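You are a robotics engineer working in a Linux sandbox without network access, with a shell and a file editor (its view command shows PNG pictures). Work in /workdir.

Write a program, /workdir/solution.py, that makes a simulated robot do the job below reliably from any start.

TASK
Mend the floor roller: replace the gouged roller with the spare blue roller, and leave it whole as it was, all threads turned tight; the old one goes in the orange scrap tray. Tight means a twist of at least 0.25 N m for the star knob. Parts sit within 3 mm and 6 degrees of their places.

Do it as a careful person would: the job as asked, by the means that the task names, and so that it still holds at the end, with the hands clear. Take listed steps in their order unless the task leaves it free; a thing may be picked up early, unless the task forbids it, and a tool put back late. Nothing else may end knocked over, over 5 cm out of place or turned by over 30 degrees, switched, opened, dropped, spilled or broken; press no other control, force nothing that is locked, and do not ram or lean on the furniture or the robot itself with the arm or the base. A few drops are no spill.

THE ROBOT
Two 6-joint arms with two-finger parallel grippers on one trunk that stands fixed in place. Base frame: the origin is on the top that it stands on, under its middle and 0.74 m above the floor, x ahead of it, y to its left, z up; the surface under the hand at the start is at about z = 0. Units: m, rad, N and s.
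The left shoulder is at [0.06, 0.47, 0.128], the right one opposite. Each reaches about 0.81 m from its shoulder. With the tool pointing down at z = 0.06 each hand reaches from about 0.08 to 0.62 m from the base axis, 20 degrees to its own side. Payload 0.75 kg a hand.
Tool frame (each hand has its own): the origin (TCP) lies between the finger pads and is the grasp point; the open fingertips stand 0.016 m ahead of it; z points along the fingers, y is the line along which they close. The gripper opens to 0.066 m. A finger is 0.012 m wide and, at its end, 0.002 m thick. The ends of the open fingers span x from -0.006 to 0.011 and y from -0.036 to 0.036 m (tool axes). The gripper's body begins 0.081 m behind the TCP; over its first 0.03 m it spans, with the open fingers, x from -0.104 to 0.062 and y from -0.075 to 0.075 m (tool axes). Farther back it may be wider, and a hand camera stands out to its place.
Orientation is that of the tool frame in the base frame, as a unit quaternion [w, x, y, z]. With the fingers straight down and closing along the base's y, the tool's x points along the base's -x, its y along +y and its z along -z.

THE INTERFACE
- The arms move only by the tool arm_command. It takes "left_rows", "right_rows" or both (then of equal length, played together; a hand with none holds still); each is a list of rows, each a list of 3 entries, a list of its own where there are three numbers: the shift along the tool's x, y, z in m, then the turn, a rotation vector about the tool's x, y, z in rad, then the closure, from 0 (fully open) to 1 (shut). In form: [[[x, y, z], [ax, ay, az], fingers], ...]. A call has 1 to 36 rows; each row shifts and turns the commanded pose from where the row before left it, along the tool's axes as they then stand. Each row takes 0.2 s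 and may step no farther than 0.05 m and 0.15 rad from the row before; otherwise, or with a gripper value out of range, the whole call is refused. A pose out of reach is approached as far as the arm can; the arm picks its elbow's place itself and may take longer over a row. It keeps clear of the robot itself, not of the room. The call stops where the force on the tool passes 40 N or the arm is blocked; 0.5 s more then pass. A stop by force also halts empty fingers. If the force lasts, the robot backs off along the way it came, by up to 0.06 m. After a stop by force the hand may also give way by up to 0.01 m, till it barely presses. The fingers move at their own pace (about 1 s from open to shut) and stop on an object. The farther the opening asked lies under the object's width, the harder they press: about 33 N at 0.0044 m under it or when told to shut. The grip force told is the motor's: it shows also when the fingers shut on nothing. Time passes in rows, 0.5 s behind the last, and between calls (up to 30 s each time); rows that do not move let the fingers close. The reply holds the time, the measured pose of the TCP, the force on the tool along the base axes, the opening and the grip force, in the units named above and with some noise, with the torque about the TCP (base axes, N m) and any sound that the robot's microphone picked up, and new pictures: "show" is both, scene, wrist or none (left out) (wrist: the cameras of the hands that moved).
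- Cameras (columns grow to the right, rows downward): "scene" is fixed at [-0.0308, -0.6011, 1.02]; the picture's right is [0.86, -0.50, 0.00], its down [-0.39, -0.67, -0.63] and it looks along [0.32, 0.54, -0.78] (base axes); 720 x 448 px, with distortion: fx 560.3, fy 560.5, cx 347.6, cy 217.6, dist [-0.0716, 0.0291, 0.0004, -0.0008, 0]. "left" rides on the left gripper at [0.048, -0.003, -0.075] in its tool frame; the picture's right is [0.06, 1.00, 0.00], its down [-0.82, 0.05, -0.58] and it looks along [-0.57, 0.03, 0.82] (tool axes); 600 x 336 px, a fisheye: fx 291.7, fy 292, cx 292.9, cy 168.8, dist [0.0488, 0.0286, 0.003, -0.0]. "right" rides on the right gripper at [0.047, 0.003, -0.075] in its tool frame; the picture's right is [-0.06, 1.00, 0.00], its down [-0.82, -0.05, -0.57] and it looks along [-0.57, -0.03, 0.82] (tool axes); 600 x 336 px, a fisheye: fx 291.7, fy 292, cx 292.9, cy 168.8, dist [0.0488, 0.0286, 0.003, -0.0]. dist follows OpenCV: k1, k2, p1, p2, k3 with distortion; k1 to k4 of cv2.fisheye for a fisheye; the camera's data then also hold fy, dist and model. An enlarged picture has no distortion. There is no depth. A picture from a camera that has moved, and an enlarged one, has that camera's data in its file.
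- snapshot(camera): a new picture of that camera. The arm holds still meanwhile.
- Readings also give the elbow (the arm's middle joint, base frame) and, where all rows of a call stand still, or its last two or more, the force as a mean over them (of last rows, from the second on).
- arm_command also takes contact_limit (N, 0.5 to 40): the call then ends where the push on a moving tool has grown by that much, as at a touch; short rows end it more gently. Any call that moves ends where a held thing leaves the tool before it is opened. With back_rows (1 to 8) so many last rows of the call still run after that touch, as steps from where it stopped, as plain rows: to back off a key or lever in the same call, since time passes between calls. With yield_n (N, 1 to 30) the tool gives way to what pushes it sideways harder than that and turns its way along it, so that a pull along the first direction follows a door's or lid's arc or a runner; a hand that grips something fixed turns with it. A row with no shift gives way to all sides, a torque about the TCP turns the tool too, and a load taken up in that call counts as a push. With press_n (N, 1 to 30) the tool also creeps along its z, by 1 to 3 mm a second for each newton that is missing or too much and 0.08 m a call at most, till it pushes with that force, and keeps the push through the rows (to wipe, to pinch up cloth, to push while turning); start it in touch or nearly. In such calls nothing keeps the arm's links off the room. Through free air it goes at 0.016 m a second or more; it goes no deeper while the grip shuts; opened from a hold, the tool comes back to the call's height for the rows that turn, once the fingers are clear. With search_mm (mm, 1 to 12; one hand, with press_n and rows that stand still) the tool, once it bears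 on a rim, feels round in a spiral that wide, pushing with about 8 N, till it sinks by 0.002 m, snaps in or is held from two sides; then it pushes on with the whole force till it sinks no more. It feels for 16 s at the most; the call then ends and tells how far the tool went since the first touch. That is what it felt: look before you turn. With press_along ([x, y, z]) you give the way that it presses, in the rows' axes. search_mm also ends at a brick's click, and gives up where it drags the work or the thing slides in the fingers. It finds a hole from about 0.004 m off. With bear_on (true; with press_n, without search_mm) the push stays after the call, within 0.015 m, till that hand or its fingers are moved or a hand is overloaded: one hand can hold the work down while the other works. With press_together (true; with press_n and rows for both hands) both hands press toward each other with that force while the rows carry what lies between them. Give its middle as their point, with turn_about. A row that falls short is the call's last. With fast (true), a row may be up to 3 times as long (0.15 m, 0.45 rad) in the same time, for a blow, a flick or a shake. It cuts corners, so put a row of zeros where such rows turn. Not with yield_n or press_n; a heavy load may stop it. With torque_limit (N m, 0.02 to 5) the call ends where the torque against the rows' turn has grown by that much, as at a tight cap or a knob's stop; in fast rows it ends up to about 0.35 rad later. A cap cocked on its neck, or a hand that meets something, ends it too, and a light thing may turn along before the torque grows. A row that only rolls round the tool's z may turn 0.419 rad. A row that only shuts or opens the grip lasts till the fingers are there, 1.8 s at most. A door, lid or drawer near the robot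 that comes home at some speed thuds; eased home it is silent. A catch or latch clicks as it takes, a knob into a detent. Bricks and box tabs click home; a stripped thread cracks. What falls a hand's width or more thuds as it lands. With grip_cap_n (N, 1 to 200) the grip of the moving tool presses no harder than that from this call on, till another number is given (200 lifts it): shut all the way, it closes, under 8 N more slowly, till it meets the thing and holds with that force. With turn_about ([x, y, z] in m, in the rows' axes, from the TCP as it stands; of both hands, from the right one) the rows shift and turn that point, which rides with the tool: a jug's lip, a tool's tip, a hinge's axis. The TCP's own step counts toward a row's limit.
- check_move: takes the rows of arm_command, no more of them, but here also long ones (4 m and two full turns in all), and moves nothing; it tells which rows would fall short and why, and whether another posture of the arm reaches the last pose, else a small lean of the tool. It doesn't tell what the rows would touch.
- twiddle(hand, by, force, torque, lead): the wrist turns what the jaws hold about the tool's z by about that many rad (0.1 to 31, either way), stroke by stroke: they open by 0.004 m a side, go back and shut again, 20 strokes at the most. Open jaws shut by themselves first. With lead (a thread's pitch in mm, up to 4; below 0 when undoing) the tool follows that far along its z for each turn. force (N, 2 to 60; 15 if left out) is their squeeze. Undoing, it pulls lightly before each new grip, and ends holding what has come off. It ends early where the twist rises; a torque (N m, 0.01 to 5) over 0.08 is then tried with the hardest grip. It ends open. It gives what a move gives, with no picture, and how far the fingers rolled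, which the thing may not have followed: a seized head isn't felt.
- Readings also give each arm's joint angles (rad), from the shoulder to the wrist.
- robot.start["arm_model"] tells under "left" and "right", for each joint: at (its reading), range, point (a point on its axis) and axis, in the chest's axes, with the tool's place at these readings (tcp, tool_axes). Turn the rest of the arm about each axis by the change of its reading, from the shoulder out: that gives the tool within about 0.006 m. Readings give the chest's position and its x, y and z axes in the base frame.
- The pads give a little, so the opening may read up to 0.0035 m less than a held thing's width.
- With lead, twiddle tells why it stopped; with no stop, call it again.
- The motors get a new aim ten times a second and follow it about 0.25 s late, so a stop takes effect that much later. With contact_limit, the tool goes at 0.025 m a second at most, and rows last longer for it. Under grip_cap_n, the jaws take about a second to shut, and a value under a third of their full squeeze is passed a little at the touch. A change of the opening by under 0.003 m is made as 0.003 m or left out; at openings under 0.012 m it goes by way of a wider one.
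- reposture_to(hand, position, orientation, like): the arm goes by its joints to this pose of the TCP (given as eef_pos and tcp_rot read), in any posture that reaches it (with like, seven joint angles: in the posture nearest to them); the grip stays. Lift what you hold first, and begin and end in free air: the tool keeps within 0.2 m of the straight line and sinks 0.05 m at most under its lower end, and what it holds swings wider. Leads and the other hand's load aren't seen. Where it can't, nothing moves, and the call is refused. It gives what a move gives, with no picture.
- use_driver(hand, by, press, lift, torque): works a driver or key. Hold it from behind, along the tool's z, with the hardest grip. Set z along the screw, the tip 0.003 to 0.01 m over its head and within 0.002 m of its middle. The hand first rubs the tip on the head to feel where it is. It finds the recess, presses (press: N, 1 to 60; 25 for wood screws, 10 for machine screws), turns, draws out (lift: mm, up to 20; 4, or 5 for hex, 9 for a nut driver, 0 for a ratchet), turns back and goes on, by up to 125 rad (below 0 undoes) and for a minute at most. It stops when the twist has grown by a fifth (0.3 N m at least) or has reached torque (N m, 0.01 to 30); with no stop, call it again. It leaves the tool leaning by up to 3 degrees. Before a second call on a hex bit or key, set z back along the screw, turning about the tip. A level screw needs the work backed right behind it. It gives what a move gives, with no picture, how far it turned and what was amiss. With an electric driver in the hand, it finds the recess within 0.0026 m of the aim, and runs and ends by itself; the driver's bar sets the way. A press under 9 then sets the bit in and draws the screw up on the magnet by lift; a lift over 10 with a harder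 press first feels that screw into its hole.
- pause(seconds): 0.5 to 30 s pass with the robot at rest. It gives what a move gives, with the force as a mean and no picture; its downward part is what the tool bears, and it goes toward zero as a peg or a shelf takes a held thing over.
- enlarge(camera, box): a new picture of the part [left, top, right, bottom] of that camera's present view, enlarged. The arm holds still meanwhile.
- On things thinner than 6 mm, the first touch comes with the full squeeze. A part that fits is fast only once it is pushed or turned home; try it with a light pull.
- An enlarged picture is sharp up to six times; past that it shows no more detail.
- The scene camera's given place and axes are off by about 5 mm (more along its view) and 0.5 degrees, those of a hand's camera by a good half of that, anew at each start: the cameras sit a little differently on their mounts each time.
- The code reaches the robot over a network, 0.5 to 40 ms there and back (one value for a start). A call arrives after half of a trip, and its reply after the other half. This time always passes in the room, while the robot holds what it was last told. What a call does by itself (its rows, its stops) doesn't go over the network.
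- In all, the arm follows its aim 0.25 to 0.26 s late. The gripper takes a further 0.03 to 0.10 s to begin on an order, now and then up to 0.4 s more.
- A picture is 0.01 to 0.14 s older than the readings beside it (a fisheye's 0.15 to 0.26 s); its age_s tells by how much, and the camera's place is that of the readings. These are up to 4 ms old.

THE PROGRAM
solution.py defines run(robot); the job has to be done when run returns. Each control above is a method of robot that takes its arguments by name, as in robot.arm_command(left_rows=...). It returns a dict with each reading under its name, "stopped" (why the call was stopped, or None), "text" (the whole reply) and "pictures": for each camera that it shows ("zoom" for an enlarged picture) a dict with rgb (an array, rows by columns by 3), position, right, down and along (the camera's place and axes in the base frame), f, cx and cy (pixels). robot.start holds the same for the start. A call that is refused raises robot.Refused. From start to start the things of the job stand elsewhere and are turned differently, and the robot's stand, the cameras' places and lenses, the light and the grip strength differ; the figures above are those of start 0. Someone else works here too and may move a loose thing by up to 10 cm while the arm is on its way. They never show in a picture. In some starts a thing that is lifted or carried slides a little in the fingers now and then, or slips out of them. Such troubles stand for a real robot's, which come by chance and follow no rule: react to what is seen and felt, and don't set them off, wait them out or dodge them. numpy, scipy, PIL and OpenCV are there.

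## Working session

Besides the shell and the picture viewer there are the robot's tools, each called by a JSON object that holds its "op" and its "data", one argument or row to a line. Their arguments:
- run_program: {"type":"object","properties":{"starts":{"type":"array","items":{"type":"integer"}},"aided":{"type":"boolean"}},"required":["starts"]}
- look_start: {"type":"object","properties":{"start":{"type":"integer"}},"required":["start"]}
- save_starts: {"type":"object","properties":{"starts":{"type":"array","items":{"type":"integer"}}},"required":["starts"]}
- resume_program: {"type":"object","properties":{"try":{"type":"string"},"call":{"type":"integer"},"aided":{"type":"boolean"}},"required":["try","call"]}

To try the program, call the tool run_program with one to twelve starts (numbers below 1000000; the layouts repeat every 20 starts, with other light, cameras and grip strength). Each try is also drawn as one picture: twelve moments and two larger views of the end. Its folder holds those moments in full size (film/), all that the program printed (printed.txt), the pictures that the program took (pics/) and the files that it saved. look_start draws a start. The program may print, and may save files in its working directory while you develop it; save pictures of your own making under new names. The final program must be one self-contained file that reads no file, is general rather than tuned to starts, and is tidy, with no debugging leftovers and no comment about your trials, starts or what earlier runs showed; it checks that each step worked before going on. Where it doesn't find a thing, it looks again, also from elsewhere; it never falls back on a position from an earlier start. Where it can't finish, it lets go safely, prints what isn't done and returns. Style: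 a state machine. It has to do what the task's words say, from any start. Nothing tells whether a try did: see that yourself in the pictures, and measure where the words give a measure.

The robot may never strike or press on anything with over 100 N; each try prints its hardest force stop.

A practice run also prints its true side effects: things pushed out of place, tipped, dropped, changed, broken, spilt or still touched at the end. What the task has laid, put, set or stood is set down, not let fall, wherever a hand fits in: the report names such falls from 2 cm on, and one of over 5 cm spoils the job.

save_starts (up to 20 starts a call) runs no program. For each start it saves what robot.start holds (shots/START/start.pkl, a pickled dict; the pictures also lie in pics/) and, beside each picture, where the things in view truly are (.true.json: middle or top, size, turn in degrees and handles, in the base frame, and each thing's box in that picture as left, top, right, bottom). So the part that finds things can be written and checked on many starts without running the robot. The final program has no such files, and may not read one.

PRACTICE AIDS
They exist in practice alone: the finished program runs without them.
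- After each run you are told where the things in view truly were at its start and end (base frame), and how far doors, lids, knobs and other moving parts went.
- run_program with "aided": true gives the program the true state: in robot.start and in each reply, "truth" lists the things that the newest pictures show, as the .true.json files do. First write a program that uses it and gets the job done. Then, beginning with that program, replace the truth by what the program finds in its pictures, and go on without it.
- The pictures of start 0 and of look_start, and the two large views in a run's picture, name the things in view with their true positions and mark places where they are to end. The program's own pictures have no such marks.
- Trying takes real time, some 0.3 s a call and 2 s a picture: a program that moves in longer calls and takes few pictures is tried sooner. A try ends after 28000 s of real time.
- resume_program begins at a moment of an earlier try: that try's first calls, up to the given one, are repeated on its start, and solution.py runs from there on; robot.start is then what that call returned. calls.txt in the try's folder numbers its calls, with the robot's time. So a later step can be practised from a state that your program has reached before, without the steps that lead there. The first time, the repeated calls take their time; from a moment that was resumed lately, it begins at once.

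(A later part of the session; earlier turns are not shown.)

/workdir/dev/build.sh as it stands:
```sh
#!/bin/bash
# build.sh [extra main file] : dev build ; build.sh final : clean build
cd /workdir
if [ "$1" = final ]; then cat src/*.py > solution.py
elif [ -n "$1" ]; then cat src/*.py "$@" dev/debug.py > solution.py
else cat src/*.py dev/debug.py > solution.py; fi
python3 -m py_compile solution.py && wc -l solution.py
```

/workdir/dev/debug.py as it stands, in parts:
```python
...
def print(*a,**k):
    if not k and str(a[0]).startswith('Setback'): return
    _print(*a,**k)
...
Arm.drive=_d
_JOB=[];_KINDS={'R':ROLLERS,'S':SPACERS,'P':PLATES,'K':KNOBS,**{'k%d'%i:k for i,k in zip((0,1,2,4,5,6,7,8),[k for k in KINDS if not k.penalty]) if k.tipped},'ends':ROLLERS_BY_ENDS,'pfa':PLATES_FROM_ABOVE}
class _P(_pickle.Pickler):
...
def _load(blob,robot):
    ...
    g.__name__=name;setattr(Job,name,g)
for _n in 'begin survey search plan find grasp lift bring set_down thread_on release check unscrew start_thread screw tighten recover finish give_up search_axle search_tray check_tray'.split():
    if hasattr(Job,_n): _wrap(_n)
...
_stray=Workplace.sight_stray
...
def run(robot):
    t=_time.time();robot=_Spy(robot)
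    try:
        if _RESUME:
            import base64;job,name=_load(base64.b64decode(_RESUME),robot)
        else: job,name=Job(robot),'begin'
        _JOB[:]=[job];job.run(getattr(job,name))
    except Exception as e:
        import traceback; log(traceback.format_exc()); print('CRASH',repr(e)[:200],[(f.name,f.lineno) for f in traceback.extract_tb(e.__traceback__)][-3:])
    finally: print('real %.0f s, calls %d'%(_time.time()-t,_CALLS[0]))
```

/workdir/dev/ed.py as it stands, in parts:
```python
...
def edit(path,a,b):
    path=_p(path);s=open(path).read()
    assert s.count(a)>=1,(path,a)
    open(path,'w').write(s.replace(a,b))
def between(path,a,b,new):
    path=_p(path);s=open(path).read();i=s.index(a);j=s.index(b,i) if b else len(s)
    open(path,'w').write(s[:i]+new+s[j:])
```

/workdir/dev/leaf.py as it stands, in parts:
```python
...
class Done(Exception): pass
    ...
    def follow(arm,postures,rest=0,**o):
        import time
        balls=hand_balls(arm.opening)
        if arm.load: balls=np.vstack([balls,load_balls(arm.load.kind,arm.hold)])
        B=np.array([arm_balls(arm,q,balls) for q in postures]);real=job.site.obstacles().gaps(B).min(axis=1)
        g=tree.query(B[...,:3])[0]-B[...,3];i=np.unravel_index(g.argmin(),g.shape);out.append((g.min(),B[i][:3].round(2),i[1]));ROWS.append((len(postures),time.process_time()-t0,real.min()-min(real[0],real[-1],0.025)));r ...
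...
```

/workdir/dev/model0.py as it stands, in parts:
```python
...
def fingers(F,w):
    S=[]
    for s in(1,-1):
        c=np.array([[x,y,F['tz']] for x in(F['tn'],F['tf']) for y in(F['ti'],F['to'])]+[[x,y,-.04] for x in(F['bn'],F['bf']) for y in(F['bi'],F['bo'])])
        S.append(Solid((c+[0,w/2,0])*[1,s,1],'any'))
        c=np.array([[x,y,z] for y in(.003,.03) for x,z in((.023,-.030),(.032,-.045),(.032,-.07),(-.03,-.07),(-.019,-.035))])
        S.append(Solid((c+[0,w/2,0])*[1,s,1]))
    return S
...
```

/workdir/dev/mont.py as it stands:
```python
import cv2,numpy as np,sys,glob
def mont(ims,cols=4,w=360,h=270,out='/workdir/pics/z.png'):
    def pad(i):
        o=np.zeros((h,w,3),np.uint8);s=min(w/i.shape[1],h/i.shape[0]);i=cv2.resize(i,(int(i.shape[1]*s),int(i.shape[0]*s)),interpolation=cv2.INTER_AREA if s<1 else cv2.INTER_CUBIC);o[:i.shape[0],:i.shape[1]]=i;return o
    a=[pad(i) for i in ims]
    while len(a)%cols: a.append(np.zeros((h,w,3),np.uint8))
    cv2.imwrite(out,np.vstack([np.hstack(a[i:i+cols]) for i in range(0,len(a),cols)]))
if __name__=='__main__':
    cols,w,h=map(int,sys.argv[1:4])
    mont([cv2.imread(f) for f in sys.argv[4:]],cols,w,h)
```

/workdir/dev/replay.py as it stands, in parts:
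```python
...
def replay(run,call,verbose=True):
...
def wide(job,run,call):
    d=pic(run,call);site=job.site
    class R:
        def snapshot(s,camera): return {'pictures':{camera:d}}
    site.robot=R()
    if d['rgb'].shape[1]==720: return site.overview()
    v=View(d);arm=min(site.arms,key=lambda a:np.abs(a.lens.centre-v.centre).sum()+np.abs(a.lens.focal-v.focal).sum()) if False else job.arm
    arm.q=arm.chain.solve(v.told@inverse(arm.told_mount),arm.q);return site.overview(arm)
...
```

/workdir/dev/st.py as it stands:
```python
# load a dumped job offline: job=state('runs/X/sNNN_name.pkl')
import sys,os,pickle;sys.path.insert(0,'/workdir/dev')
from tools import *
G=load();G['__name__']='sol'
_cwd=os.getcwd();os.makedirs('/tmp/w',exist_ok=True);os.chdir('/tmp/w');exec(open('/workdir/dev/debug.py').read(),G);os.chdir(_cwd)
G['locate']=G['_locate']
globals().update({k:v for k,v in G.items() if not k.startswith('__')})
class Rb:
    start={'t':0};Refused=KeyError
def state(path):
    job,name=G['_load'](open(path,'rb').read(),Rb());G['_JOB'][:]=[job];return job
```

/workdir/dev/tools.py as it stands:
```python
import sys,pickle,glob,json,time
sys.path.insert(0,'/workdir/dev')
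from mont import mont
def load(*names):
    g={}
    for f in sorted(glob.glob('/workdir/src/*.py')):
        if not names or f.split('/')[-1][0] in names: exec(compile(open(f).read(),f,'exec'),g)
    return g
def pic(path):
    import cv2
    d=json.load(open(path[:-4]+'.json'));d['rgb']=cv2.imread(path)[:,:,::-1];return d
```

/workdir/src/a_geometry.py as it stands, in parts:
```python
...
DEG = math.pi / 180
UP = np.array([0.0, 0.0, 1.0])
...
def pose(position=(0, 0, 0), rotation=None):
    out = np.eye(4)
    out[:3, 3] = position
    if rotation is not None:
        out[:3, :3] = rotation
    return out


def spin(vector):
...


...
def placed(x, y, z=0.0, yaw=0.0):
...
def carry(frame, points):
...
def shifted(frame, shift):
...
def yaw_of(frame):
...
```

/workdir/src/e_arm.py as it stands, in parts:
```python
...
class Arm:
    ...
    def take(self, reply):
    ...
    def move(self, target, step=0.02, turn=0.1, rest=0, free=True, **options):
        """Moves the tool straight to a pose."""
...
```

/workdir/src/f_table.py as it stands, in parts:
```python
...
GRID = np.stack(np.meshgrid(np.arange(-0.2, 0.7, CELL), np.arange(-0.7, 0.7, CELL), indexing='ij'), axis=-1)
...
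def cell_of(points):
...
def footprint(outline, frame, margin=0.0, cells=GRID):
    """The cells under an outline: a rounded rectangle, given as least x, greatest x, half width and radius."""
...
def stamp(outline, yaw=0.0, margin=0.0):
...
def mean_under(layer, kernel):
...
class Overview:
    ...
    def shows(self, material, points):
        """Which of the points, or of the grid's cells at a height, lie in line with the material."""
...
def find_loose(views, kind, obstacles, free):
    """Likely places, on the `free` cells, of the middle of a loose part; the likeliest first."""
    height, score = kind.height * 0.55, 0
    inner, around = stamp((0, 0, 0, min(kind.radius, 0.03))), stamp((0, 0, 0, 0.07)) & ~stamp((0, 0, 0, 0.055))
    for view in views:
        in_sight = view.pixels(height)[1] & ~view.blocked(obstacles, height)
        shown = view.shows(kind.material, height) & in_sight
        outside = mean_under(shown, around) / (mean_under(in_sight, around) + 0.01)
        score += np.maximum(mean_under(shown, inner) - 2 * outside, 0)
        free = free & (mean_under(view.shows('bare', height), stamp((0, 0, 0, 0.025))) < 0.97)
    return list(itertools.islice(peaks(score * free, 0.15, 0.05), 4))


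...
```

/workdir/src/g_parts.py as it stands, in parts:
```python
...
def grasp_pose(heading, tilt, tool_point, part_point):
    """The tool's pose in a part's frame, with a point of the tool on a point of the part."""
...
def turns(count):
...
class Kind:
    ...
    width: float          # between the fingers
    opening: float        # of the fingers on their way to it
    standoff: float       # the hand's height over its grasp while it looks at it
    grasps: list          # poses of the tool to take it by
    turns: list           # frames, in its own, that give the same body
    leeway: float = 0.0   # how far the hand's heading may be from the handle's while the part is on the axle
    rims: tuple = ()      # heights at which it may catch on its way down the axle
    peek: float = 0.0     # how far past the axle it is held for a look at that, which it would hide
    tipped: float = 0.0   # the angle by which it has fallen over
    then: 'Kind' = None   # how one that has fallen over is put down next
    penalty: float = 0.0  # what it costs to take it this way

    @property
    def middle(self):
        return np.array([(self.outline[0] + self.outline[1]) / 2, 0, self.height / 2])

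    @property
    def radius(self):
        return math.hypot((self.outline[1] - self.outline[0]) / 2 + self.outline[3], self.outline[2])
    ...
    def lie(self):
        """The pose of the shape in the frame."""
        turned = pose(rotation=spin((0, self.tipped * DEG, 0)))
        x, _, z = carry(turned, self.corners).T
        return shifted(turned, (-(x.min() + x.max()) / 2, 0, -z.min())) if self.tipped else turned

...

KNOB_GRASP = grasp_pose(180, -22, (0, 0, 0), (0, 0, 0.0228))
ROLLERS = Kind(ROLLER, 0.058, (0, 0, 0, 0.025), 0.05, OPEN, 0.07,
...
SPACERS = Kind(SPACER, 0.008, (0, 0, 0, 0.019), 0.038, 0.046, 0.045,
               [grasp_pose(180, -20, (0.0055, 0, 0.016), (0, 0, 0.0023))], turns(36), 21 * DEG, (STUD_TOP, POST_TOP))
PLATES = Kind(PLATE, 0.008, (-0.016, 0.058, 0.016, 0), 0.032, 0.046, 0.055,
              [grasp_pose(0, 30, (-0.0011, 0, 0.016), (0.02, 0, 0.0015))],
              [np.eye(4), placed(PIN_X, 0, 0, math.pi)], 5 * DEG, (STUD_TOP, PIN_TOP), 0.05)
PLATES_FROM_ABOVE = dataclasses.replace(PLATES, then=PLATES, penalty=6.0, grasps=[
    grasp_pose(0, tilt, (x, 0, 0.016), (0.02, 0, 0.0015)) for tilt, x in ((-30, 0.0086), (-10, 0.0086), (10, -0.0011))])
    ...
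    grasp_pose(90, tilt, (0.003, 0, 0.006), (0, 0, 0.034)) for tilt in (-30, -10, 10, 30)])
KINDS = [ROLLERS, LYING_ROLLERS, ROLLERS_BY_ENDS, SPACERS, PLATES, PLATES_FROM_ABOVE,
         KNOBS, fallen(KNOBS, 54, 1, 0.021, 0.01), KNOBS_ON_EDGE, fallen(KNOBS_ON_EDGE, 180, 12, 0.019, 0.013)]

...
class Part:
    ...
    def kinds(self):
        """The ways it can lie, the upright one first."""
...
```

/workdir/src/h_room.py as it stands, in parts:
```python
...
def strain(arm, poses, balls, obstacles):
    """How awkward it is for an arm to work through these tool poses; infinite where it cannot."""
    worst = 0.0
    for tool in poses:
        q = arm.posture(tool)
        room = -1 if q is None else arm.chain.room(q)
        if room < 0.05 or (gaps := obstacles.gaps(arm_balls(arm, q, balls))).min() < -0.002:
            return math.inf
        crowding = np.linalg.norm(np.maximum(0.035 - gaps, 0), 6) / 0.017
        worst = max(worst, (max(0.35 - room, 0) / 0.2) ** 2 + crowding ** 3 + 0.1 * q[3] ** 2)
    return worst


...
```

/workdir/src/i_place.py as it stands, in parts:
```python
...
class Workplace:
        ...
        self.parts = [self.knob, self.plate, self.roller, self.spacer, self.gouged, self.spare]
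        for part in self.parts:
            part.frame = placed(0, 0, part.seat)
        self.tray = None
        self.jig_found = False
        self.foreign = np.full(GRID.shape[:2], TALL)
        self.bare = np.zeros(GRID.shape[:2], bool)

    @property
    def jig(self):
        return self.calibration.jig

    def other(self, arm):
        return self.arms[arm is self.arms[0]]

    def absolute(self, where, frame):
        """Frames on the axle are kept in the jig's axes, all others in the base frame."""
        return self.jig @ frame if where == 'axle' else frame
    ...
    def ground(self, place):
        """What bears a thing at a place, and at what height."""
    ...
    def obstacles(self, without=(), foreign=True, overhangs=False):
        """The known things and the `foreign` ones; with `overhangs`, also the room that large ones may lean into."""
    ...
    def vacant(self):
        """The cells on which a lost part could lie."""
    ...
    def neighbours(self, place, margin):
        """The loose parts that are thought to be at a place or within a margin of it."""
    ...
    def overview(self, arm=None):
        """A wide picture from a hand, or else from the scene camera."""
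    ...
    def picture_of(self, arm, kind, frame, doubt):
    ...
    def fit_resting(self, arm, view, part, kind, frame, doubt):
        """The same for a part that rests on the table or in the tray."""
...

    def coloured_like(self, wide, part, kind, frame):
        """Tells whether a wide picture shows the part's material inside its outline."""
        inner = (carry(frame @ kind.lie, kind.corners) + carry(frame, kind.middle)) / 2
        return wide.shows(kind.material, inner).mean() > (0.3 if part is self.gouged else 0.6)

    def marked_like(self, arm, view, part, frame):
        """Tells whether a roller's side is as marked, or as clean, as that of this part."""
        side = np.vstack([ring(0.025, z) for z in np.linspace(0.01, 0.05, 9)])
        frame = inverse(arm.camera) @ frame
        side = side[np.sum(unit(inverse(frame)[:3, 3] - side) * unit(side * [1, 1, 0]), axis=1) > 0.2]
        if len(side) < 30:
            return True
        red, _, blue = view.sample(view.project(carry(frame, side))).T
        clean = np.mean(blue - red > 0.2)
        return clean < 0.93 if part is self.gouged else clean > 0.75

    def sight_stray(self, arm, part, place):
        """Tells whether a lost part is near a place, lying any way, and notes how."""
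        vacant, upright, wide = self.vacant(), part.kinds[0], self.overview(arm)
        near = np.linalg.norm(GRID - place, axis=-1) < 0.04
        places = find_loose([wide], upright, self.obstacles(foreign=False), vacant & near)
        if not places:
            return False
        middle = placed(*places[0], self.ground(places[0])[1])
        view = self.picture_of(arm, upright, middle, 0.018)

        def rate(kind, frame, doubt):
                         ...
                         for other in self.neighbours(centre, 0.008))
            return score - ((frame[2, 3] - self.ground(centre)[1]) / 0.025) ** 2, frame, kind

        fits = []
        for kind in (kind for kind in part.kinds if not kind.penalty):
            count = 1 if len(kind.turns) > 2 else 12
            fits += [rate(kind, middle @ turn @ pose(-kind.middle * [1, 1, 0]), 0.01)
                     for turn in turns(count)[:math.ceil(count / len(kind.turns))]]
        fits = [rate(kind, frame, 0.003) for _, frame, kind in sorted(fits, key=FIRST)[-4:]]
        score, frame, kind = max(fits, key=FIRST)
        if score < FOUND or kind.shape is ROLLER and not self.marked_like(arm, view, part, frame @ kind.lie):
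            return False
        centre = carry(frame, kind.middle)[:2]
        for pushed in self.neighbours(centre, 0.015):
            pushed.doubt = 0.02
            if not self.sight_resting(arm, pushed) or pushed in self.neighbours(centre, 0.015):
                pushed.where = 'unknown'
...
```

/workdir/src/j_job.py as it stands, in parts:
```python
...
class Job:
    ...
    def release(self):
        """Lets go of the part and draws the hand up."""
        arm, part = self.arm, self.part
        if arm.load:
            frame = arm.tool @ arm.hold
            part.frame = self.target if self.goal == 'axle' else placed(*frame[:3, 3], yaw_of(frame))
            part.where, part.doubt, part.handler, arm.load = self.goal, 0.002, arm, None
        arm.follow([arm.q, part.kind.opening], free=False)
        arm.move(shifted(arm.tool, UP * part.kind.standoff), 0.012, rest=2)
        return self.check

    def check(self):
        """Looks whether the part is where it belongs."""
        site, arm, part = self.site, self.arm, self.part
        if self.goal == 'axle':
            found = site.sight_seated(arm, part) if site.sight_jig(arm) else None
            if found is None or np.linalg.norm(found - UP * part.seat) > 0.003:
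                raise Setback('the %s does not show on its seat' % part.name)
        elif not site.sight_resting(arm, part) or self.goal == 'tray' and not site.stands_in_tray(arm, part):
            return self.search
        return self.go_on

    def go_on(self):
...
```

```bash
cd /workdir && sed -n 92,122p runs/037_start330/calls.txt | tr '\n' ';'; echo; ls runs/038_start330/s*_bring.pkl runs/038_start330/s*_plan.pkl | head -20 | tr '\n' ' '; grep -E "take|== plan|== bring" runs/038_start330/log.txt | head -8 | cut -c1-150; cat dev/drop.py dev/moved.py dev/ed.py; cat src/b_vision.py | sed -n 1,293p | grep -n "def \|^class " 
```

```text
92 198.9 s arm_command;93 200.1 s arm_command;94 201.4 s arm_command;95 202.2 s reposture_to;96 206.3 s arm_command;97 208.5 s arm_command;98 209.4 s reposture_to;99 211.2 s arm_command;100 211.2 s enlarge;101 212.2 s snapshot;102 212.3 s enlarge;103 212.6 s enlarge;104 212.9 s enlarge;105 214.1 s reposture_to;106 216.9 s arm_command;107 217.0 s snapshot;108 217.1 s snapshot;109 218.5 s reposture_to;110 223.4 s arm_command;111 223.4 s snapshot;112 224.5 s reposture_to;113 230.0 s arm_command;114 230.1 s snapshot;115 231.2 s reposture_to;116 235.1 s arm_command;117 235.2 s snapshot;118 236.3 s reposture_to;119 240.6 s arm_command;120 240.6 s snapshot;121 241.7 s reposture_to;122 246.2 s arm_command;
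runs/038_start330/s031_plan.pkl runs/038_start330/s078_bring.pkl runs/038_start330/s087_plan.pkl runs/038_start330/s094_bring.pkl runs/038_start330/s103_plan.pkl runs/038_start330/s116_bring.pkl runs/038_start330/s125_plan.pkl runs/038_start330/s134_bring.pkl runs/038_start330/s144_plan.pkl runs/038_start330/s154_bring.pkl runs/038_start330/s165_plan.pkl runs/038_start330/s179_bring.pkl runs/038_start330/s200_plan.pkl runs/038_start330/s210_bring.pkl runs/038_start330/s230_plan.pkl runs/038_start330/s238_bring.pkl [3]    reply snapshot None None ['taken']
[7]    reply snapshot None None ['taken']
[10]    reply snapshot None None ['taken']
[23]    reply snapshot None None ['taken']
[26]    reply snapshot None None ['taken']
[31] == plan star knob -> table left t 49 cpu 5
[31]    take [0.    0.    0.219] -100 put [0.07 0.15 0.  ] -120 left tipped 0.0 
[78] == bring star knob -> table left t 174 cpu 8
_STOP=lambda job,name: name=='start_thread'
_DONE=[]
def _DROP(job):
    key=(job.part.name,job.goal)
    if key in _DONE or job.given_up or len(job.moves)>1 and job.moves[1][0] is job.part: return False
    _DONE.append(key)
    return _RNG.random()<{'star knob':0.3,'spacer':0.3,'side plate':0.5}.get(job.part.name,0.7)
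_STOP=lambda job,name: name=='start_thread'
_MOVED=[];_plan0=Job.plan
def _shift(site,frame,radius,without):
    away=site.obstacles(without).away[...,0]
    for _ in range(200):
        d=_RNG.uniform(0.006,0.03) if _RNG.random()<0.3 else _RNG.uniform(0.03,0.1);a=_RNG.uniform(0,6.28)
        new=shifted(frame@placed(0,0,0,_RNG.normal()*0.3),(d*math.cos(a),d*math.sin(a),0))
        if away[cell_of(new[:2,3])]>radius+0.015 and new[0,3]>0.05: return new
    return frame
def plan(job):
    site,part=job.site,job.part;key=(part.name,job.goal)
    if key not in _MOVED and not job.given_up:
        _MOVED.append(key)
        if job.goal=='tray':
            old,site.tray=site.tray,None;site.tray=_shift(site,old,0.085,[])
            site.bare|=footprint(TRAY,old,0.02);site.bare&=~footprint(TRAY,site.tray,0.01)
            log('MOVED tray true',(old[:2,3]*1e3).round(0),'thought',(site.tray[:2,3]*1e3).round(0))
        elif job.goal=='axle' and part.where=='table':
            old=part.frame;part.frame=_shift(site,old,part.kind.radius+0.01,[part])
            log('MOVED',part.name,'true',(old[:2,3]*1e3).round(0),'thought',(part.frame[:2,3]*1e3).round(0))
    return _plan0(job)
Job.plan=plan
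# edit('j_job', old, new) ; between('j_job', from_text, to_text, new)   (names without a slash are src/NAME.py)
def _p(path): return '/workdir/'+(path if '/' in path else 'src/%s.py'%path)
def edit(path,a,b):
    path=_p(path);s=open(path).read()
    assert s.count(a)>=1,(path,a)
    open(path,'w').write(s.replace(a,b))
def between(path,a,b,new):
    path=_p(path);s=open(path).read();i=s.index(a);j=s.index(b,i) if b else len(s)
    open(path,'w').write(s[:i]+new+s[j:])
11:class View:
14:    def __init__(self, picture):
26:    def project(self, points):
39:    def rays(self, pixels):
48:    def inside(self, pixels, margin=3):
51:    def sample(self, pixels):
58:def contrast(step, look):
69:class Solid:
72:    def __init__(self, corners, look=None, creases=False):
86:    def edges(self, eye):
96:    def hides(self, eye, points, grow=-0.2 * MM):
111:class Mark:
114:    def __init__(self, points, look):
119:    def edges(self, eye):
124:    def hides(self, eye, points, grow=0.0):
128:def ring(radius, z, x=0.0, y=0.0, count=40):
133:def cylinder(radius, low, high, chamfer=0.0, x=0.0, count=40):
140:def block(xs, ys, zs):
146:class Outline:
151:    def __init__(self, view, shape, frame, others=(), spacing=5.0):
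183:    def lay(self, frame):
193:    def match(self, pixels, normals, width):
211:class Fit:
215:    def __init__(self, frame, information=np.zeros((6, 6)), score=0.0, count=0):
219:def refine(view, shape, frame, prior, covariance, others=(), widths=(4, 3, 2, 1.5, 1.2, 1.2)):
242:def edge_maps(view, looks, reach):
259:def locate(view, shape, prior, covariance, others=()):
275:        def rate(draws):
```

```bash
cd /workdir && cat > /tmp/e1.py <<'E'
from ed import *
edit('g_parts',"""    tipped: float = 0.0   # the angle by which it has fallen over
""","""    tipped: float = 0.0   # the angle by which it has fallen over
    on_edge: bool = False  # whether that was about its x, onto a narrow edge, and not about its y
""")
between('g_parts',"        turned = pose(rotation=spin((0, self.tipped","    @property\n    def righted","""        turned = pose(rotation=spin(np.array([self.on_edge, not self.on_edge, 0]) * self.tipped * DEG))
        x, _, z = carry(turned, self.corners).T
        y = self.on_edge * self.width / 2
        return shifted(turned, (-(x.min() + x.max()) / 2, y, -z.min())) if self.tipped else turned

""")
edit('g_parts',"""KNOB_GRASP = grasp_pose""",'''def standing(flat):
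    """A flat part that has landed on its edge. The hand takes it by its faces, and tips it over in a free place."""
    kind = dataclasses.replace(flat, tipped=90, on_edge=True, width=flat.height, turns=turns(2), rims=())
    x, y, z = carry(kind.lie, kind.corners).max(axis=0)
    kind.outline, kind.height = (-x, x, y, 0), z
    kind.grasps = [grasp_pose(0, tilt, (0.0035, 0, 0.016), (0, 0, z - 0.014)) for tilt in (-30, -10, 10, 30)]
    return kind


KNOB_GRASP = grasp_pose''')
edit('g_parts',"SPACERS, PLATES, PLATES_FROM_ABOVE,\n","SPACERS, standing(SPACERS),\n         PLATES, PLATES_FROM_ABOVE, standing(PLATES),\n")
edit('j_job',"""        arm.follow([arm.q, part.kind.opening], free=False)
        arm.move(shifted(arm.tool, UP * part.kind.standoff), 0.012, rest=2)
        return self.check
""",'''        arm.follow([arm.q, part.kind.opening], free=False)
        if part.kind.on_edge:
            return self.topple
        arm.move(shifted(arm.tool, UP * part.kind.standoff), 0.012, rest=2)
        return self.check

    def topple(self):
        """Lays a part that stands on its edge flat, by a push with one of the open fingers."""
        arm, part = self.arm, self.part
        edge, flat, across = part.kind, part.kinds[0], part.frame[:3, 1]
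        arm.move(shifted(arm.tool, across * (edge.opening / 2 + 0.008)), 0.004, free=False)
        part.frame = shifted(part.frame, across * (edge.width + edge.height) / 2) @ pose(-flat.middle * [1, 1, 0])
        part.kind, part.doubt = flat, 0.008
        return self.release
''')
edit('h_room',"""        worst = max(worst, (max(0.35 - room, 0) / 0.2) ** 2 + crowding ** 3 + 0.1 * q[3] ** 2)
""","""        stretch = max(0.75 - q[2] + arm.chain.crook, 0) / 0.2    # at full stretch, friction reads as a large force
        worst = max(worst, (max(0.35 - room, 0) / 0.2) ** 2 + stretch ** 2 + crowding ** 3 + 0.1 * q[3] ** 2)
""")
edit('dev/debug.py',"zip((0,1,2,4,5,6,7,8),[k for k in KINDS if not k.penalty]) if k.tipped}","zip((0,1,2,4,5,6,7,8),[k for k in KINDS if not k.penalty and not k.on_edge]) if k.tipped},**{'e%d'%i:k for i,k in enumerate(k for k in KINDS if k.on_edge)}")
edit('dev/debug.py',"search_tray check_tray'.split()","search_tray check_tray topple'.split()")
edit('dev/debug.py',"import base64;job,name=_load(base64.b64decode(_RESUME),robot)\n","import base64;job,name=_load(base64.b64decode(_RESUME),robot)\n            if globals().get('_PATCH'): name=_PATCH(job,robot) or name\n")
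E
dev/py /tmp/e1.py && cat > dev/p330.py <<'E'
def _PATCH(job,robot):
    a=job.arm;a.take(robot.start);a.command=a.read.copy();a.aim=a.q.copy();a.in_step=False;_CALLS[0]=96
    job.site.knob.frame=placed(0.072,0.165,0,yaw_of(job.site.knob.frame));job.setbacks=1
    return 'recover'
_STOP=lambda job,name: job.setbacks>2 or job.part is not job.site.plate
E
echo "_RESUME='$(base64 -w0 runs/038_start330/s094_bring.pkl)'" > /tmp/res.py; dev/build.sh /tmp/res.py dev/p330.py
cat > /tmp/t.py <<'E'
from tools import load
g=load()
import numpy as np
np.set_printoptions(precision=4,suppress=True)
for k in g['KINDS']:
    if k.on_edge:
        c=g['carry'](k.lie,k.corners);print(c.min(0),c.max(0),k.outline,k.height,k.width,k.opening,k.standoff)
E
dev/py /tmp/t.py
```

```text
2316 solution.py
[-0.019 -0.004  0.   ] [0.019 0.004 0.038] (np.float64(-0.019), np.float64(0.019), np.float64(0.004000000000000001), 0) 0.038 0.008 0.046 0.045
[-0.037 -0.004  0.   ] [0.037 0.004 0.032] (np.float64(-0.037000000000000005), np.float64(0.037000000000000005), np.float64(0.004000000000000001), 0) 0.032 0.008 0.046 0.055
```

{"op": "resume_program", "data": {
  "try": "037_start330",
  "call": 96,
  "aided": true
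}}

```text
start 330: the program ran to its end; ended at 507 s after 143 calls; force stops 0; side effects: none; picture: runs/039_start330/film.png
truly, at the start (base frame, m): blue roller middle [0.2, 0.1, 0.049], turned -90.0 degrees; nylon spacer middle [0.2, 0.1, 0.082], turned -90.0 degrees; spare blue roller middle [0.205, -0.027, 0.029], turned -39.0 degrees; nylon spacer middle [0.2, 0.1, 0.148], turned -90.0 degrees; blue roller middle [0.2, 0.1, 0.181], turned -90.0 degrees; side plate bar middle [0.221, 0.1, 0.215], turned -90.0 degrees; star knob middle [0.2, 0.1, 0.233], turned -90.0 degrees; gouged roller middle [0.2, 0.1, 0.115], turned -90.0 degrees; scrap top [0.3, -0.17, 0.004], turned -90.0 degrees; roller leaflet middle [0.384, 0.392, 0.133], turned -107.0 degrees; hand roller frame middle [0.35, 0.1, 0.121], turned -90.0 degrees; orange scrap tray middle [0.3, -0.17, 0.015], turned -90.0 degrees
truly, at the end (base frame, m): blue roller middle [0.2, 0.1, 0.049], turned -90.0 degrees; nylon spacer middle [0.2, 0.1, 0.082], turned -90.0 degrees; spare blue roller middle [0.205, -0.027, 0.029], turned -39.0 degrees; nylon spacer middle [0.2, 0.1, 0.148], turned -90.0 degrees; blue roller middle [0.2, 0.1, 0.181], turned -90.0 degrees; side plate bar middle [0.192, 0.283, 0.016], turned -79.0 degrees; star knob middle [0.072, 0.165, 0.014], turned -111.0 degrees; gouged roller middle [0.2, 0.1, 0.115], turned -90.0 degrees; scrap top [0.3, -0.17, 0.004], turned -90.0 degrees; hand roller frame middle [0.35, 0.1, 0.121], turned -90.0 degrees; roller leaflet middle [0.384, 0.392, 0.133], turned -107.0 degrees
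dev stop at recover
real 203 s, calls 239
```

```bash
cd /workdir && grep -E "==|stray|!!|colour" runs/039_start330/log.txt | awk '/colour/{c++; if(c>6) next} {print}' | cut -c1-160; ls runs/039_start330/*.pkl | xargs -n1 basename | tr '\n' ' '; ls runs/039_start330/pics/*.png | xargs -n1 basename | tr '\n' ' '; cat dev/why.py | head -30
```

```text
[96] == recover side plate -> table left t 206 cpu 0
[97] == search_axle side plate -> table left t 208 cpu 0
[104] == search side plate -> table left t 211 cpu 2
[111]    stray at [0.435 0.275] False
[114]    stray at [0.575 0.07 ] False
[117]    stray at [0.455 0.155] False
[120]    stray at [0.365 0.515] False
[135]    stray at [0.18  0.295] False
[138]    stray at [0.35 0.23] False
[156]    stray at [ 0.165 -0.445] False
[160]    colour side plate 0.0 share 0.07 seen 1.00 b-r -0.09
[160]    colour side plate 0.0 share 0.07 seen 1.00 b-r -0.08
[160]    colour side plate 0.0 share 0.46 seen 1.00 b-r 0.07
[160]    colour side plate 0.0 share 0.00 seen 1.00 b-r 0.02
[160]    colour side plate 0.0 share 0.46 seen 1.00 b-r 0.03
[160]    colour side plate 0.0 share 0.50 seen 1.00 b-r 0.13
[160]    stray at [0.175 0.27 ] False
[163]    stray at [ 0.235 -0.57 ] False
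[163]    !! Setback('the side plate does not show')
[163] == recover side plate -> table right t 322 cpu 13
[164] == search_axle side plate -> table right t 324 cpu 13
[171] == search side plate -> table right t 332 cpu 15
[181]    stray at [0.175 0.27 ] False
[185]    stray at [-0.105  0.07 ] False
[189]    stray at [-0.13   0.025] False
[206]    stray at [0.17 0.31] False
[212]    stray at [-0.115  0.045] False
[232]    stray at [0.155 0.29 ] False
[235]    stray at [0.13 0.4 ] False
[239]    stray at [0.265 0.235] True [ 0.2694  0.2124 -0.0007] 163 tipped 90
[239] == plan side plate -> table left t 506 cpu 35
[239]    !! Setback('no arm can move the side plate')
[239] == recover side plate -> table left t 506 cpu 35
s096_recover.pkl s097_search_axle.pkl s104_search.pkl s110_stray.pkl s113_stray.pkl s116_stray.pkl s119_stray.pkl s134_stray.pkl s137_stray.pkl s155_stray.pkl s158_stray.pkl s162_stray.pkl s163_recover.pkl s164_search_axle.pkl s171_search.pkl s179_stray.pkl s184_stray.pkl s188_stray.pkl s204_stray.pkl s211_stray.pkl s231_stray.pkl s234_stray.pkl s237_stray.pkl s239_plan.pkl s239_recover.pkl 128_zoom.png 129_left.png 130_zoom.png 131_zoom.png 132_zoom.png 135_left.png 136_scene.png 139_left.png 143_left.png 146_left.png 149_left.png 153_left.png 156_left.png 159_left.png 162_left.png 166_left.png 169_left.png 176_right.png 179_right.png 183_right.png 186_right.png 189_right.png 193_right.png 194_zoom.png 197_right.png 202_zoom.png 203_right.png 204_zoom.png 205_zoom.png 206_zoom.png 210_right.png 211_scene.png 215_right.png 216_zoom.png 221_right.png 226_right.png 230_right.png 233_right.png 237_right.png 240_right.png 243_right.png 244_zoom.png 251_right.png 260_left.png 263_left.png 267_left.png 270_left.png 273_left.png 276_left.png 279_left.png 280_zoom.png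 from st import *
import glob,re
def last_plan(run):
    L=open('/workdir/runs/%s/log.txt'%run).read()
    c=int(re.findall(r'\[(\d+)\]\s+!! Setback\(.no arm',L)[-1]);return state('/workdir/runs/%s/s%03d_plan.pkl'%(run,c))
if __name__=='__main__':
  for run in sys.argv[1:]:
    job=last_plan(run);part=job.part;site=job.site
    print(run,part.name,part.where,(part.frame[:3,3]*1e3).round(0),'yaw %.0f'%(yaw_of(part.frame)/DEG),'t',part.kind.tipped,'goal',job.goal,'jig',site.jig[:2,3].round(2))
    for foreign in (1,0):
      obs=site.obstacles([part,part.where],foreign=foreign)
      for arm in site.arms:
        row=[]
        for kind in part.kinds:
            if kind.tipped!=part.kind.tipped: continue
            for g in kind.grasps:
                for turn in kind.turns:
                    res=[]
                    for up in (0,kind.standoff):
                        q=arm.posture(part.frame@turn@placed(0,0,up)@g)
                        if q is None: res.append('far');continue
                        gaps=obs.gaps(arm_balls(arm,q,hand_balls(kind.opening)));res.append('r%.2f g%d#%d'%(arm.chain.room(q),gaps.min()*1e3,gaps.argmin()))
                    row.append(res[0])
        print('  foreign',foreign,arm.name,' | '.join(row))
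```

```bash
cd /workdir && P=runs/039_start330/pics && python3 dev/mont.py 3 530 300 $P/166_left.png $P/193_right.png $P/194_zoom.png $P/215_right.png $P/216_zoom.png $P/243_right.png $P/244_zoom.png $P/273_left.png $P/279_left.png $P/280_zoom.png $P/135_left.png $P/136_scene.png; cat dev/st.py; sed -n 255,293p src/b_vision.py
```

```text
# load a dumped job offline: job=state('runs/X/sNNN_name.pkl')
import sys,os,pickle;sys.path.insert(0,'/workdir/dev')
from tools import *
G=load();G['__name__']='sol'
_cwd=os.getcwd();os.makedirs('/tmp/w',exist_ok=True);os.chdir('/tmp/w');exec(open('/workdir/dev/debug.py').read(),G);os.chdir(_cwd)
G['locate']=G['_locate']
globals().update({k:v for k,v in G.items() if not k.startswith('__')})
class Rb:
    start={'t':0};Refused=KeyError
def state(path):
    job,name=G['_load'](open(path,'rb').read(),Rb());G['_JOB'][:]=[job];return job
            maps[index, direction] = cv2.GaussianBlur(cv2.dilate(strength, disc), (0, 0), 0.7 * size)
    return maps


def locate(view, shape, prior, covariance, others=()):
    """Finds a shape whose frame in the camera's axes is known as roughly as `covariance` says."""
    outline = Outline(view, shape, prior, others)
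    if len(outline.points) < 12:
        return Fit(prior)
    slopes = outline.lay(prior)[2]
    blur = math.sqrt(np.mean(np.einsum('nij,jk,nik->n', slopes, covariance, slopes)))
    guesses = [prior]
    if blur > 3:
        outline = Outline(view, shape, prior, others, spacing=5.0 * max(1, len(outline.points) / 160))
        pixels, normals, slopes = outline.lay(prior)
        direction = np.round(np.arctan2(normals[:, 1], normals[:, 0]) * 8 / math.pi).astype(int) % 16
        maps = edge_maps(view, np.unique(outline.look), np.clip(blur / 8, 2, 5))
        slopes, root = slopes.reshape(-1, 6).astype(np.float32), np.linalg.cholesky(covariance)
        chance = np.random.default_rng(0)

        def rate(draws):
            at = ((pixels.astype(np.float32).ravel() + (draws @ root.T).astype(np.float32) @ slopes.T) / 2).astype(int)
            u, v = np.clip(at[:, 0::2], 0, maps.shape[3] - 1), np.clip(at[:, 1::2], 0, maps.shape[2] - 1)
            return maps[outline.look, direction, v, u].mean(axis=1) - 0.002 * np.sum(draws ** 2, axis=1)

        draws = chance.normal(size=(int(np.clip(150 * blur, 1000, 8000)), 6)) * 1.2
        draws = draws[np.argsort(-rate(draws))[:16]]
        for scale in np.geomspace(0.5, min(0.1, 2 / blur), 7):
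            trials = draws[:, None] + chance.normal(size=(len(draws), 80, 6)) * scale
            trials[:, 0] = draws
            marks = rate(trials.reshape(-1, 6)).reshape(len(draws), -1)
            draws = trials[np.arange(len(draws)), marks.argmax(axis=1)]
        twists = []
        for twist in draws[np.argsort(-marks.max(axis=1))] @ root.T:
            if len(twists) < 3 and all(np.abs(slopes @ (twist - t)).mean() > 2 for t in twists):
                twists.append(twist)
        guesses += [prior @ nudge(twist) for twist in twists]
    fits = [refine(view, shape, guess, prior, covariance, others) for guess in guesses]
    return max(fits, key=SCORE)
```

View /workdir/pics/z.png

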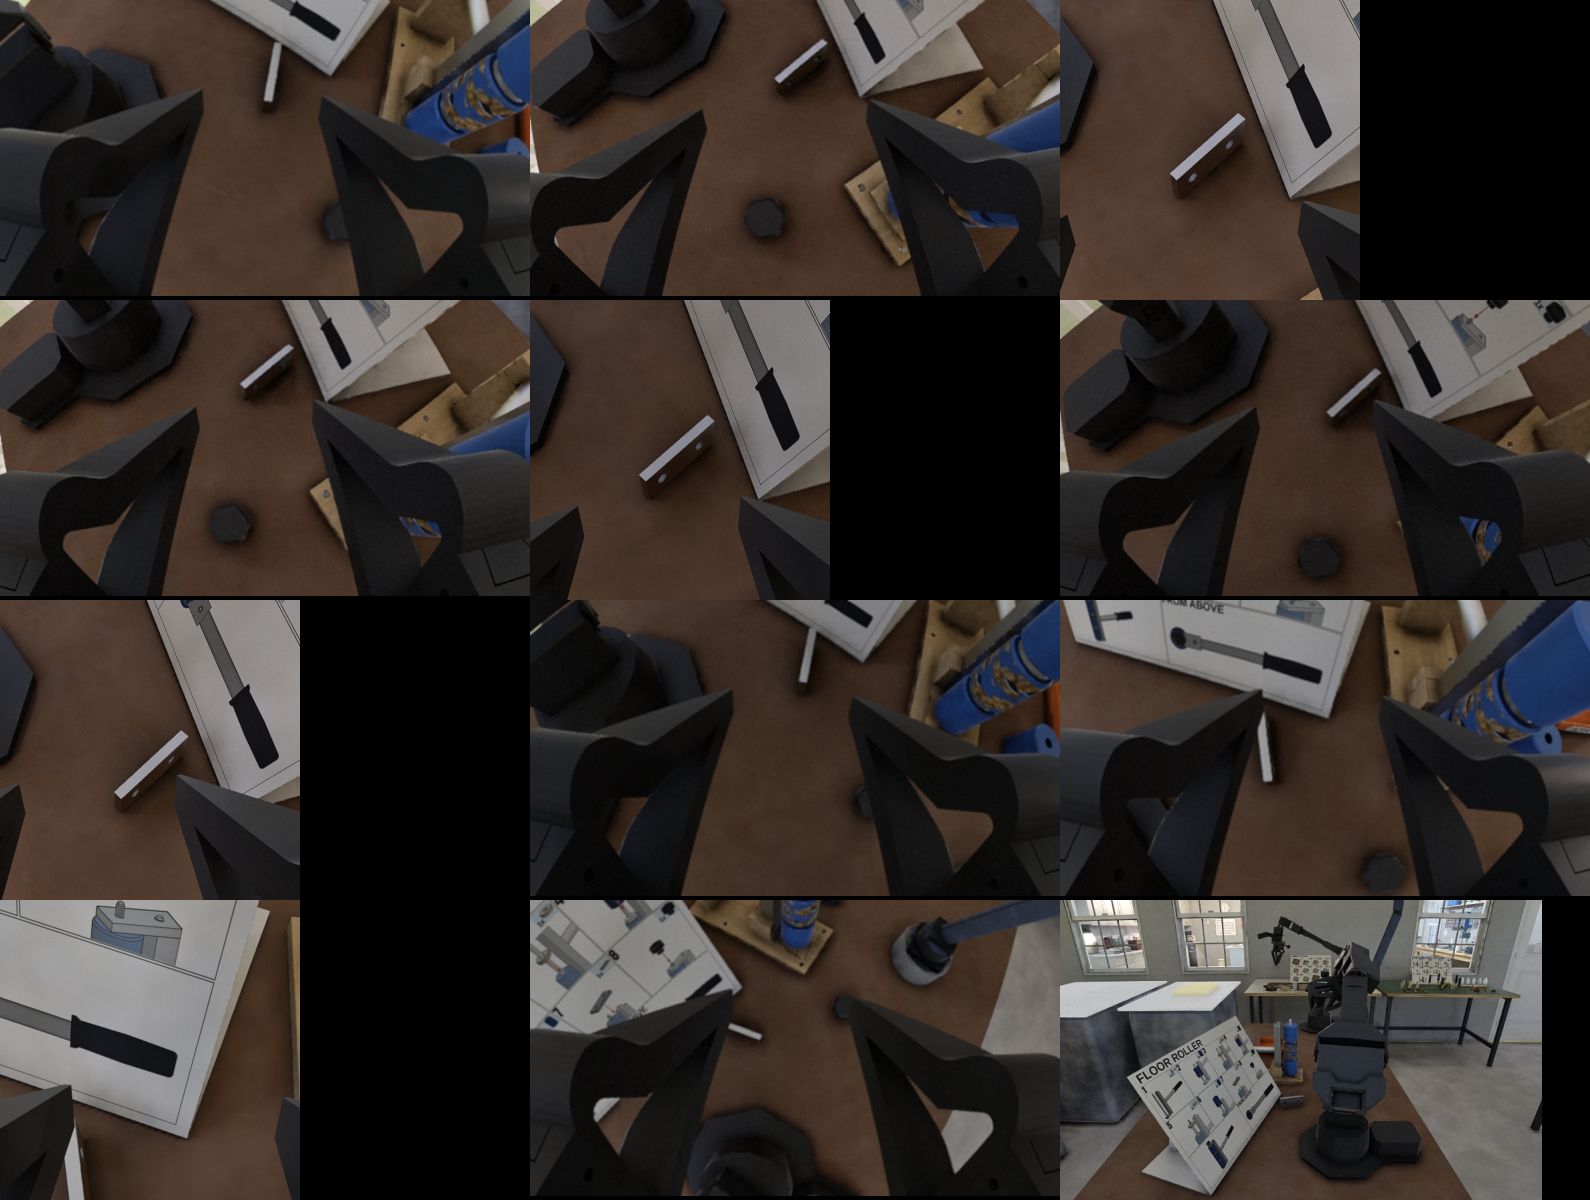

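```bash
cd /workdir && cat > /tmp/e2.py <<'E'
from ed import *
between('f_table',"    height, score = kind.height * 0.55, 0","    for view in views:\n        in_sight","""    height, score = kind.height * (1 if kind.on_edge else 0.55), 0
    inner, around = stamp((0, 0, 0, min(kind.radius, 0.03))), stamp((0, 0, 0, 0.07)) & ~stamp((0, 0, 0, 0.055))
    fill = 0.3 if kind.on_edge else 1
""")
edit('f_table',"mean_under(shown, inner) - 2 * outside","mean_under(shown, inner) / fill - 2 * outside")
between('i_place',"    def coloured_like","    def marked_like",'''    def coloured_like(self, wide, part, kind, frame):
        """Tells whether a wide picture shows the part's material inside its outline."""
        inner = (carry(kind.lie, kind.corners) + kind.middle) / 2
        if kind.on_edge:
            inner[:, 2] = kind.height    # upright faces may mirror the table
        return wide.shows(kind.material, carry(frame, inner)).mean() > (0.3 if part is self.gouged else 0.6)

''')
between('i_place',"        vacant, upright, wide = self.vacant()","        fits = [rate(kind, frame, 0.003)",'''        vacant, wide, known = self.vacant(), self.overview(arm), self.obstacles(foreign=False)
        near, grey = np.linalg.norm(GRID - place, axis=-1) < 0.04, wide.shows('grey', 0.0)
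        leads = [(kind, placed(*spot, self.ground(spot)[1])) for kind in part.kinds if not kind.penalty
                 for spot in find_loose([wide], kind, known, vacant & near)[:1]]
        if not leads:
            return False
        view = self.picture_of(arm, *leads[0], 0.018)

        def rate(kind, frame, doubt):
            score, frame = self.fit_resting(arm, view, part, kind, frame, doubt)
            centre = carry(frame, kind.middle)[:2]
            round_it = footprint(kind.outline, frame, 0.02) & ~footprint(kind.outline, frame, 0.008)
            drawn = grey[round_it].sum() >= 0.6 * round_it.sum()    # as on the leaflet
            score *= vacant[cell_of(centre)] and not drawn and self.coloured_like(wide, part, kind, frame)
            score -= sum(1 if (other.kind.shape, other.kind.tipped) == (kind.shape, kind.tipped) else 0.25
                         for other in self.neighbours(centre, 0.008))
            return score - ((frame[2, 3] - self.ground(centre)[1]) / 0.025) ** 2, frame, kind

        fits = []
        for kind, middle in leads:
            count = 1 if len(kind.turns) > 2 else 12
            fits += [rate(kind, middle @ turn @ pose(-kind.middle * [1, 1, 0]), 0.01)
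                     for turn in turns(count)[:math.ceil(count / len(kind.turns))]]
''')
E
dev/py /tmp/e2.py; ls dev/*.py | xargs -n1 basename | tr '\n' ' '; cat dev/picof.sh; grep -l stray dev/*.py
```

```text
bundle.py debug.py draw.py drop.py drops.py ed.py exp_base.py fmap.py fric.py ins.py leaf.py leaf2.py model0.py mont.py moved.py p330.py pulls.py pulltest.py replay.py rims.py solution_final_030.py solution_final_037.py span.py st.py sunk.py t1.py t2.py t3.py t4.py t5.py t6.py t7.py t8.py t9.py tools.py trayeval.py twist.py unused.py why.py x1.py x2.py x3.py x4.py x5.py x6.py x_common.py f () 
{ 
    python3 - "$@" <<'E'
import sys,glob,re
run,kind,t=sys.argv[1:4]
calls=[l.split() for l in open(f'/workdir/runs/{run}/calls.txt') if l[0].isdigit()]
pics=sorted(glob.glob(f'/workdir/runs/{run}/pics/*.png'),key=lambda p:int(p.split('/')[-1].split('_')[0]))[3:]
shots=[int(c[0]) for c in calls if c[-1] in('snapshot','enlarge')]
print(dict(zip(shots,pics))[int(t)])
E

}
dev/debug.py
dev/drops.py
dev/replay.py
dev/solution_final_030.py
dev/solution_final_037.py
dev/trayeval.py
```

```bash
cd /workdir && cat dev/replay.py; ls runs/*/s*_stray.pkl | cut -d/ -f2 | sort | uniq -c | awk '{printf "%s:%s ",$2,$1}'
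```

```text
# replay.py RUN CALL : replays sight_stray from the pickle at CALL with the pictures of the next two calls
from st import *
import json,subprocess,re
from PIL import Image
def pic(run,call):
    p=subprocess.run(['bash','-c','cd /workdir; . dev/picof.sh; f %s x %d'%(run,call)],capture_output=True,text=True).stdout.strip()
    d=json.load(open(p[:-4]+'.json'));d['rgb']=np.array(Image.open(p).convert('RGB'));return d
def replay(run,call,verbose=True):
    job=state('/workdir/runs/%s/s%03d_stray.pkl'%(run,call));site=job.site
    L=open('/workdir/runs/%s/log.txt'%run).read()
    m=re.search(r'\[(%d|%d)\]\s+stray at \[(.*?)\] (\w+)'%(call+1,call+2),L);place=np.array(m[2].split(),float)
    class R:
        def snapshot(s,camera): return {'pictures':{camera:pic(run,call+1)}}
        def enlarge(s,camera,box): return {'pictures':{'zoom':pic(run,call+2)}}
    site.robot=R()
    fr=Workplace.fit_resting
    def spy(s,arm,view,part,kind,frame,doubt):
        sc,f=fr(s,arm,view,part,kind,frame,doubt)
        if verbose and sc>0.35: print('   t%d'%kind.tipped,doubt,'%.2f'%sc,(carry(f,kind.middle*[1,1,0])*1e3).round(0),'yaw %.0f'%(yaw_of(f)/DEG),'vacant',s.vacant()[cell_of(carry(f,kind.middle))])
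        return sc,f
    Workplace.fit_resting=spy
    try: r=G['_stray'](site,job.arm,job.part,place)
    finally: Workplace.fit_resting=fr
    print(run,call,job.part.name,place,'was',m[3],'now',r,*([(job.part.frame[:3,3]*1e3).round(0),job.part.kind.tipped] if r else []))
    return job,r
if __name__=='__main__':
    for c in sys.argv[2:]: job,_=replay(sys.argv[1],int(c))
    print([(p.name,p.where,(p.frame[:3,3]*1e3).round(0)) for p in job.site.parts if p.where in('table','tray')],job.site.tray[:2,3])
def wide(job,run,call):
    d=pic(run,call);site=job.site
    class R:
        def snapshot(s,camera): return {'pictures':{camera:d}}
    site.robot=R()
    if d['rgb'].shape[1]==720: return site.overview()
    v=View(d);arm=min(site.arms,key=lambda a:np.abs(a.lens.centre-v.centre).sum()+np.abs(a.lens.focal-v.focal).sum()) if False else job.arm
    arm.q=arm.chain.solve(v.told@inverse(arm.told_mount),arm.q);return site.overview(arm)
def show(views,material,name='/workdir/pics/z.png',h=0.004):
    out=[]
    for v in views:
        im=v.view.rgb.copy();im[v.masks[material]]=(im[v.masks[material]]*0.4+np.array([150,0,150])).astype(np.uint8);im[v.masks['bare']]=(im[v.masks['bare']]*0.6+np.array([0,60,0])).astype(np.uint8)
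        out.append(cv2.resize(im,(640,380)))
    Image.fromarray(np.hstack(out)).save(name)
020_start1:7 020_start10:1 020_start11:9 020_start13:1 020_start15:5 020_start19:30 020_start3:8 020_start6:46 020_start8:13 021_start1:12 021_start10:27 021_start11:2 021_start13:6 021_start15:4 021_start19:73 021_start2:4 021_start3:29 021_start4:48 021_start6:8 021_start7:2 021_start8:28 022_start135:1 022_start136:1 022_start142:1 023_start0:8 023_start1:3 023_start10:48 023_start11:33 023_start13:73 023_start15:7 023_start2:34 023_start4:55 023_start6:7 023_start7:9 023_start8:11 024_start0:7 024_start12:13 024_start14:7 024_start17:7 024_start18:1 024_start3:9 024_start5:4 024_start9:9 025_start11:4 025_start14:4 025_start16:6 025_start18:5 025_start2:6 025_start3:3 025_start8:4 025_start9:6 026_start211:1 026_start217:1 027_start230:2 027_start235:1 028_start270:2 028_start271:5 028_start272:1 028_start290:1 029_start0:47 029_start1:13 029_start10:10 029_start13:13 029_start15:6 029_start4:7 029_start6:44 029_start7:15 034_start12:6 035_start12:28 036_start12:31 039_start330:17 
```

```bash
cd /workdir && nproc && sed -i "s#glob.glob('/workdir/src/\*.py')#glob.glob('/workdir/'+__import__('os').environ.get('SRC','src')+'/*.py')#" dev/tools.py && sed -i "s/and not k.on_edge\]/and not getattr(k,'on_edge',0)]/; s/for k in KINDS if k.on_edge)/for k in KINDS if getattr(k,'on_edge',0))/" dev/debug.py && cat > dev/regress.py <<'E'
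# regress.py GLOB... : replays all sight_stray calls; prints one line each
from replay import *
import replay as R_,glob,multiprocessing as mp,io,contextlib,functools
@functools.cache
def pics(run):
    calls=[l.split() for l in open(f'/workdir/runs/{run}/calls.txt') if l[0].isdigit()]
    ps=sorted(glob.glob(f'/workdir/runs/{run}/pics/*.png'),key=lambda p:int(p.split('/')[-1].split('_')[0]))
    shots=[int(c[0]) for c in calls if c[-1] in('snapshot','enlarge')]
    return dict(zip(shots[::-1],ps[::-1]))
class NoZoom(Exception): pass
def pic(run,call):
    p=pics(run).get(call)
    if p is None: raise NoZoom()
    d=json.load(open(p[:-4]+'.json'));d['rgb']=np.array(Image.open(p).convert('RGB'));return d
R_.pic=pic
def one(p):
    run,call=p.split('/')[-2],int(p.split('/')[-1][1:].split('_')[0]);b=io.StringIO()
    try:
        with contextlib.redirect_stdout(b): replay(run,call,False)
        return b.getvalue().strip()
    except NoZoom: return '%s %d nozoom'%(run,call)
    except Exception as e: return '%s %d ERR %r'%(run,call,e)
if __name__=='__main__':
    cv2.setNumThreads(1)
    with mp.Pool(os.cpu_count()) as P:
        for l in P.imap(one,sorted(p for g in sys.argv[1:] for p in glob.glob('/workdir/runs/%s/s*_stray.pkl'%g))): print(l,flush=True)
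E
OMP_NUM_THREADS=1 dev/py dev/regress.py '039_*' | cut -c1-140
```

```text
2
039_start330 110 nozoom
039_start330 113 side plate [0.575 0.07 ] was False now False
039_start330 116 nozoom
039_start330 119 nozoom
039_start330 134 nozoom
039_start330 137 nozoom
039_start330 155 nozoom
039_start330 158 side plate [0.175 0.27 ] was False now True [194. 285.  -0.] 90
039_start330 162 nozoom
039_start330 179 side plate [0.175 0.27 ] was False now True [192. 284.  -2.] 90
039_start330 184 side plate [-0.105  0.07 ] was False now False
039_start330 188 nozoom
039_start330 204 side plate [0.17 0.31] was False now True [191. 283.   2.] 90
039_start330 211 side plate [-0.115  0.045] was False now False
039_start330 231 nozoom
039_start330 234 nozoom
039_start330 237 side plate [0.265 0.235] was True now True [269. 212.  -0.] 90
```

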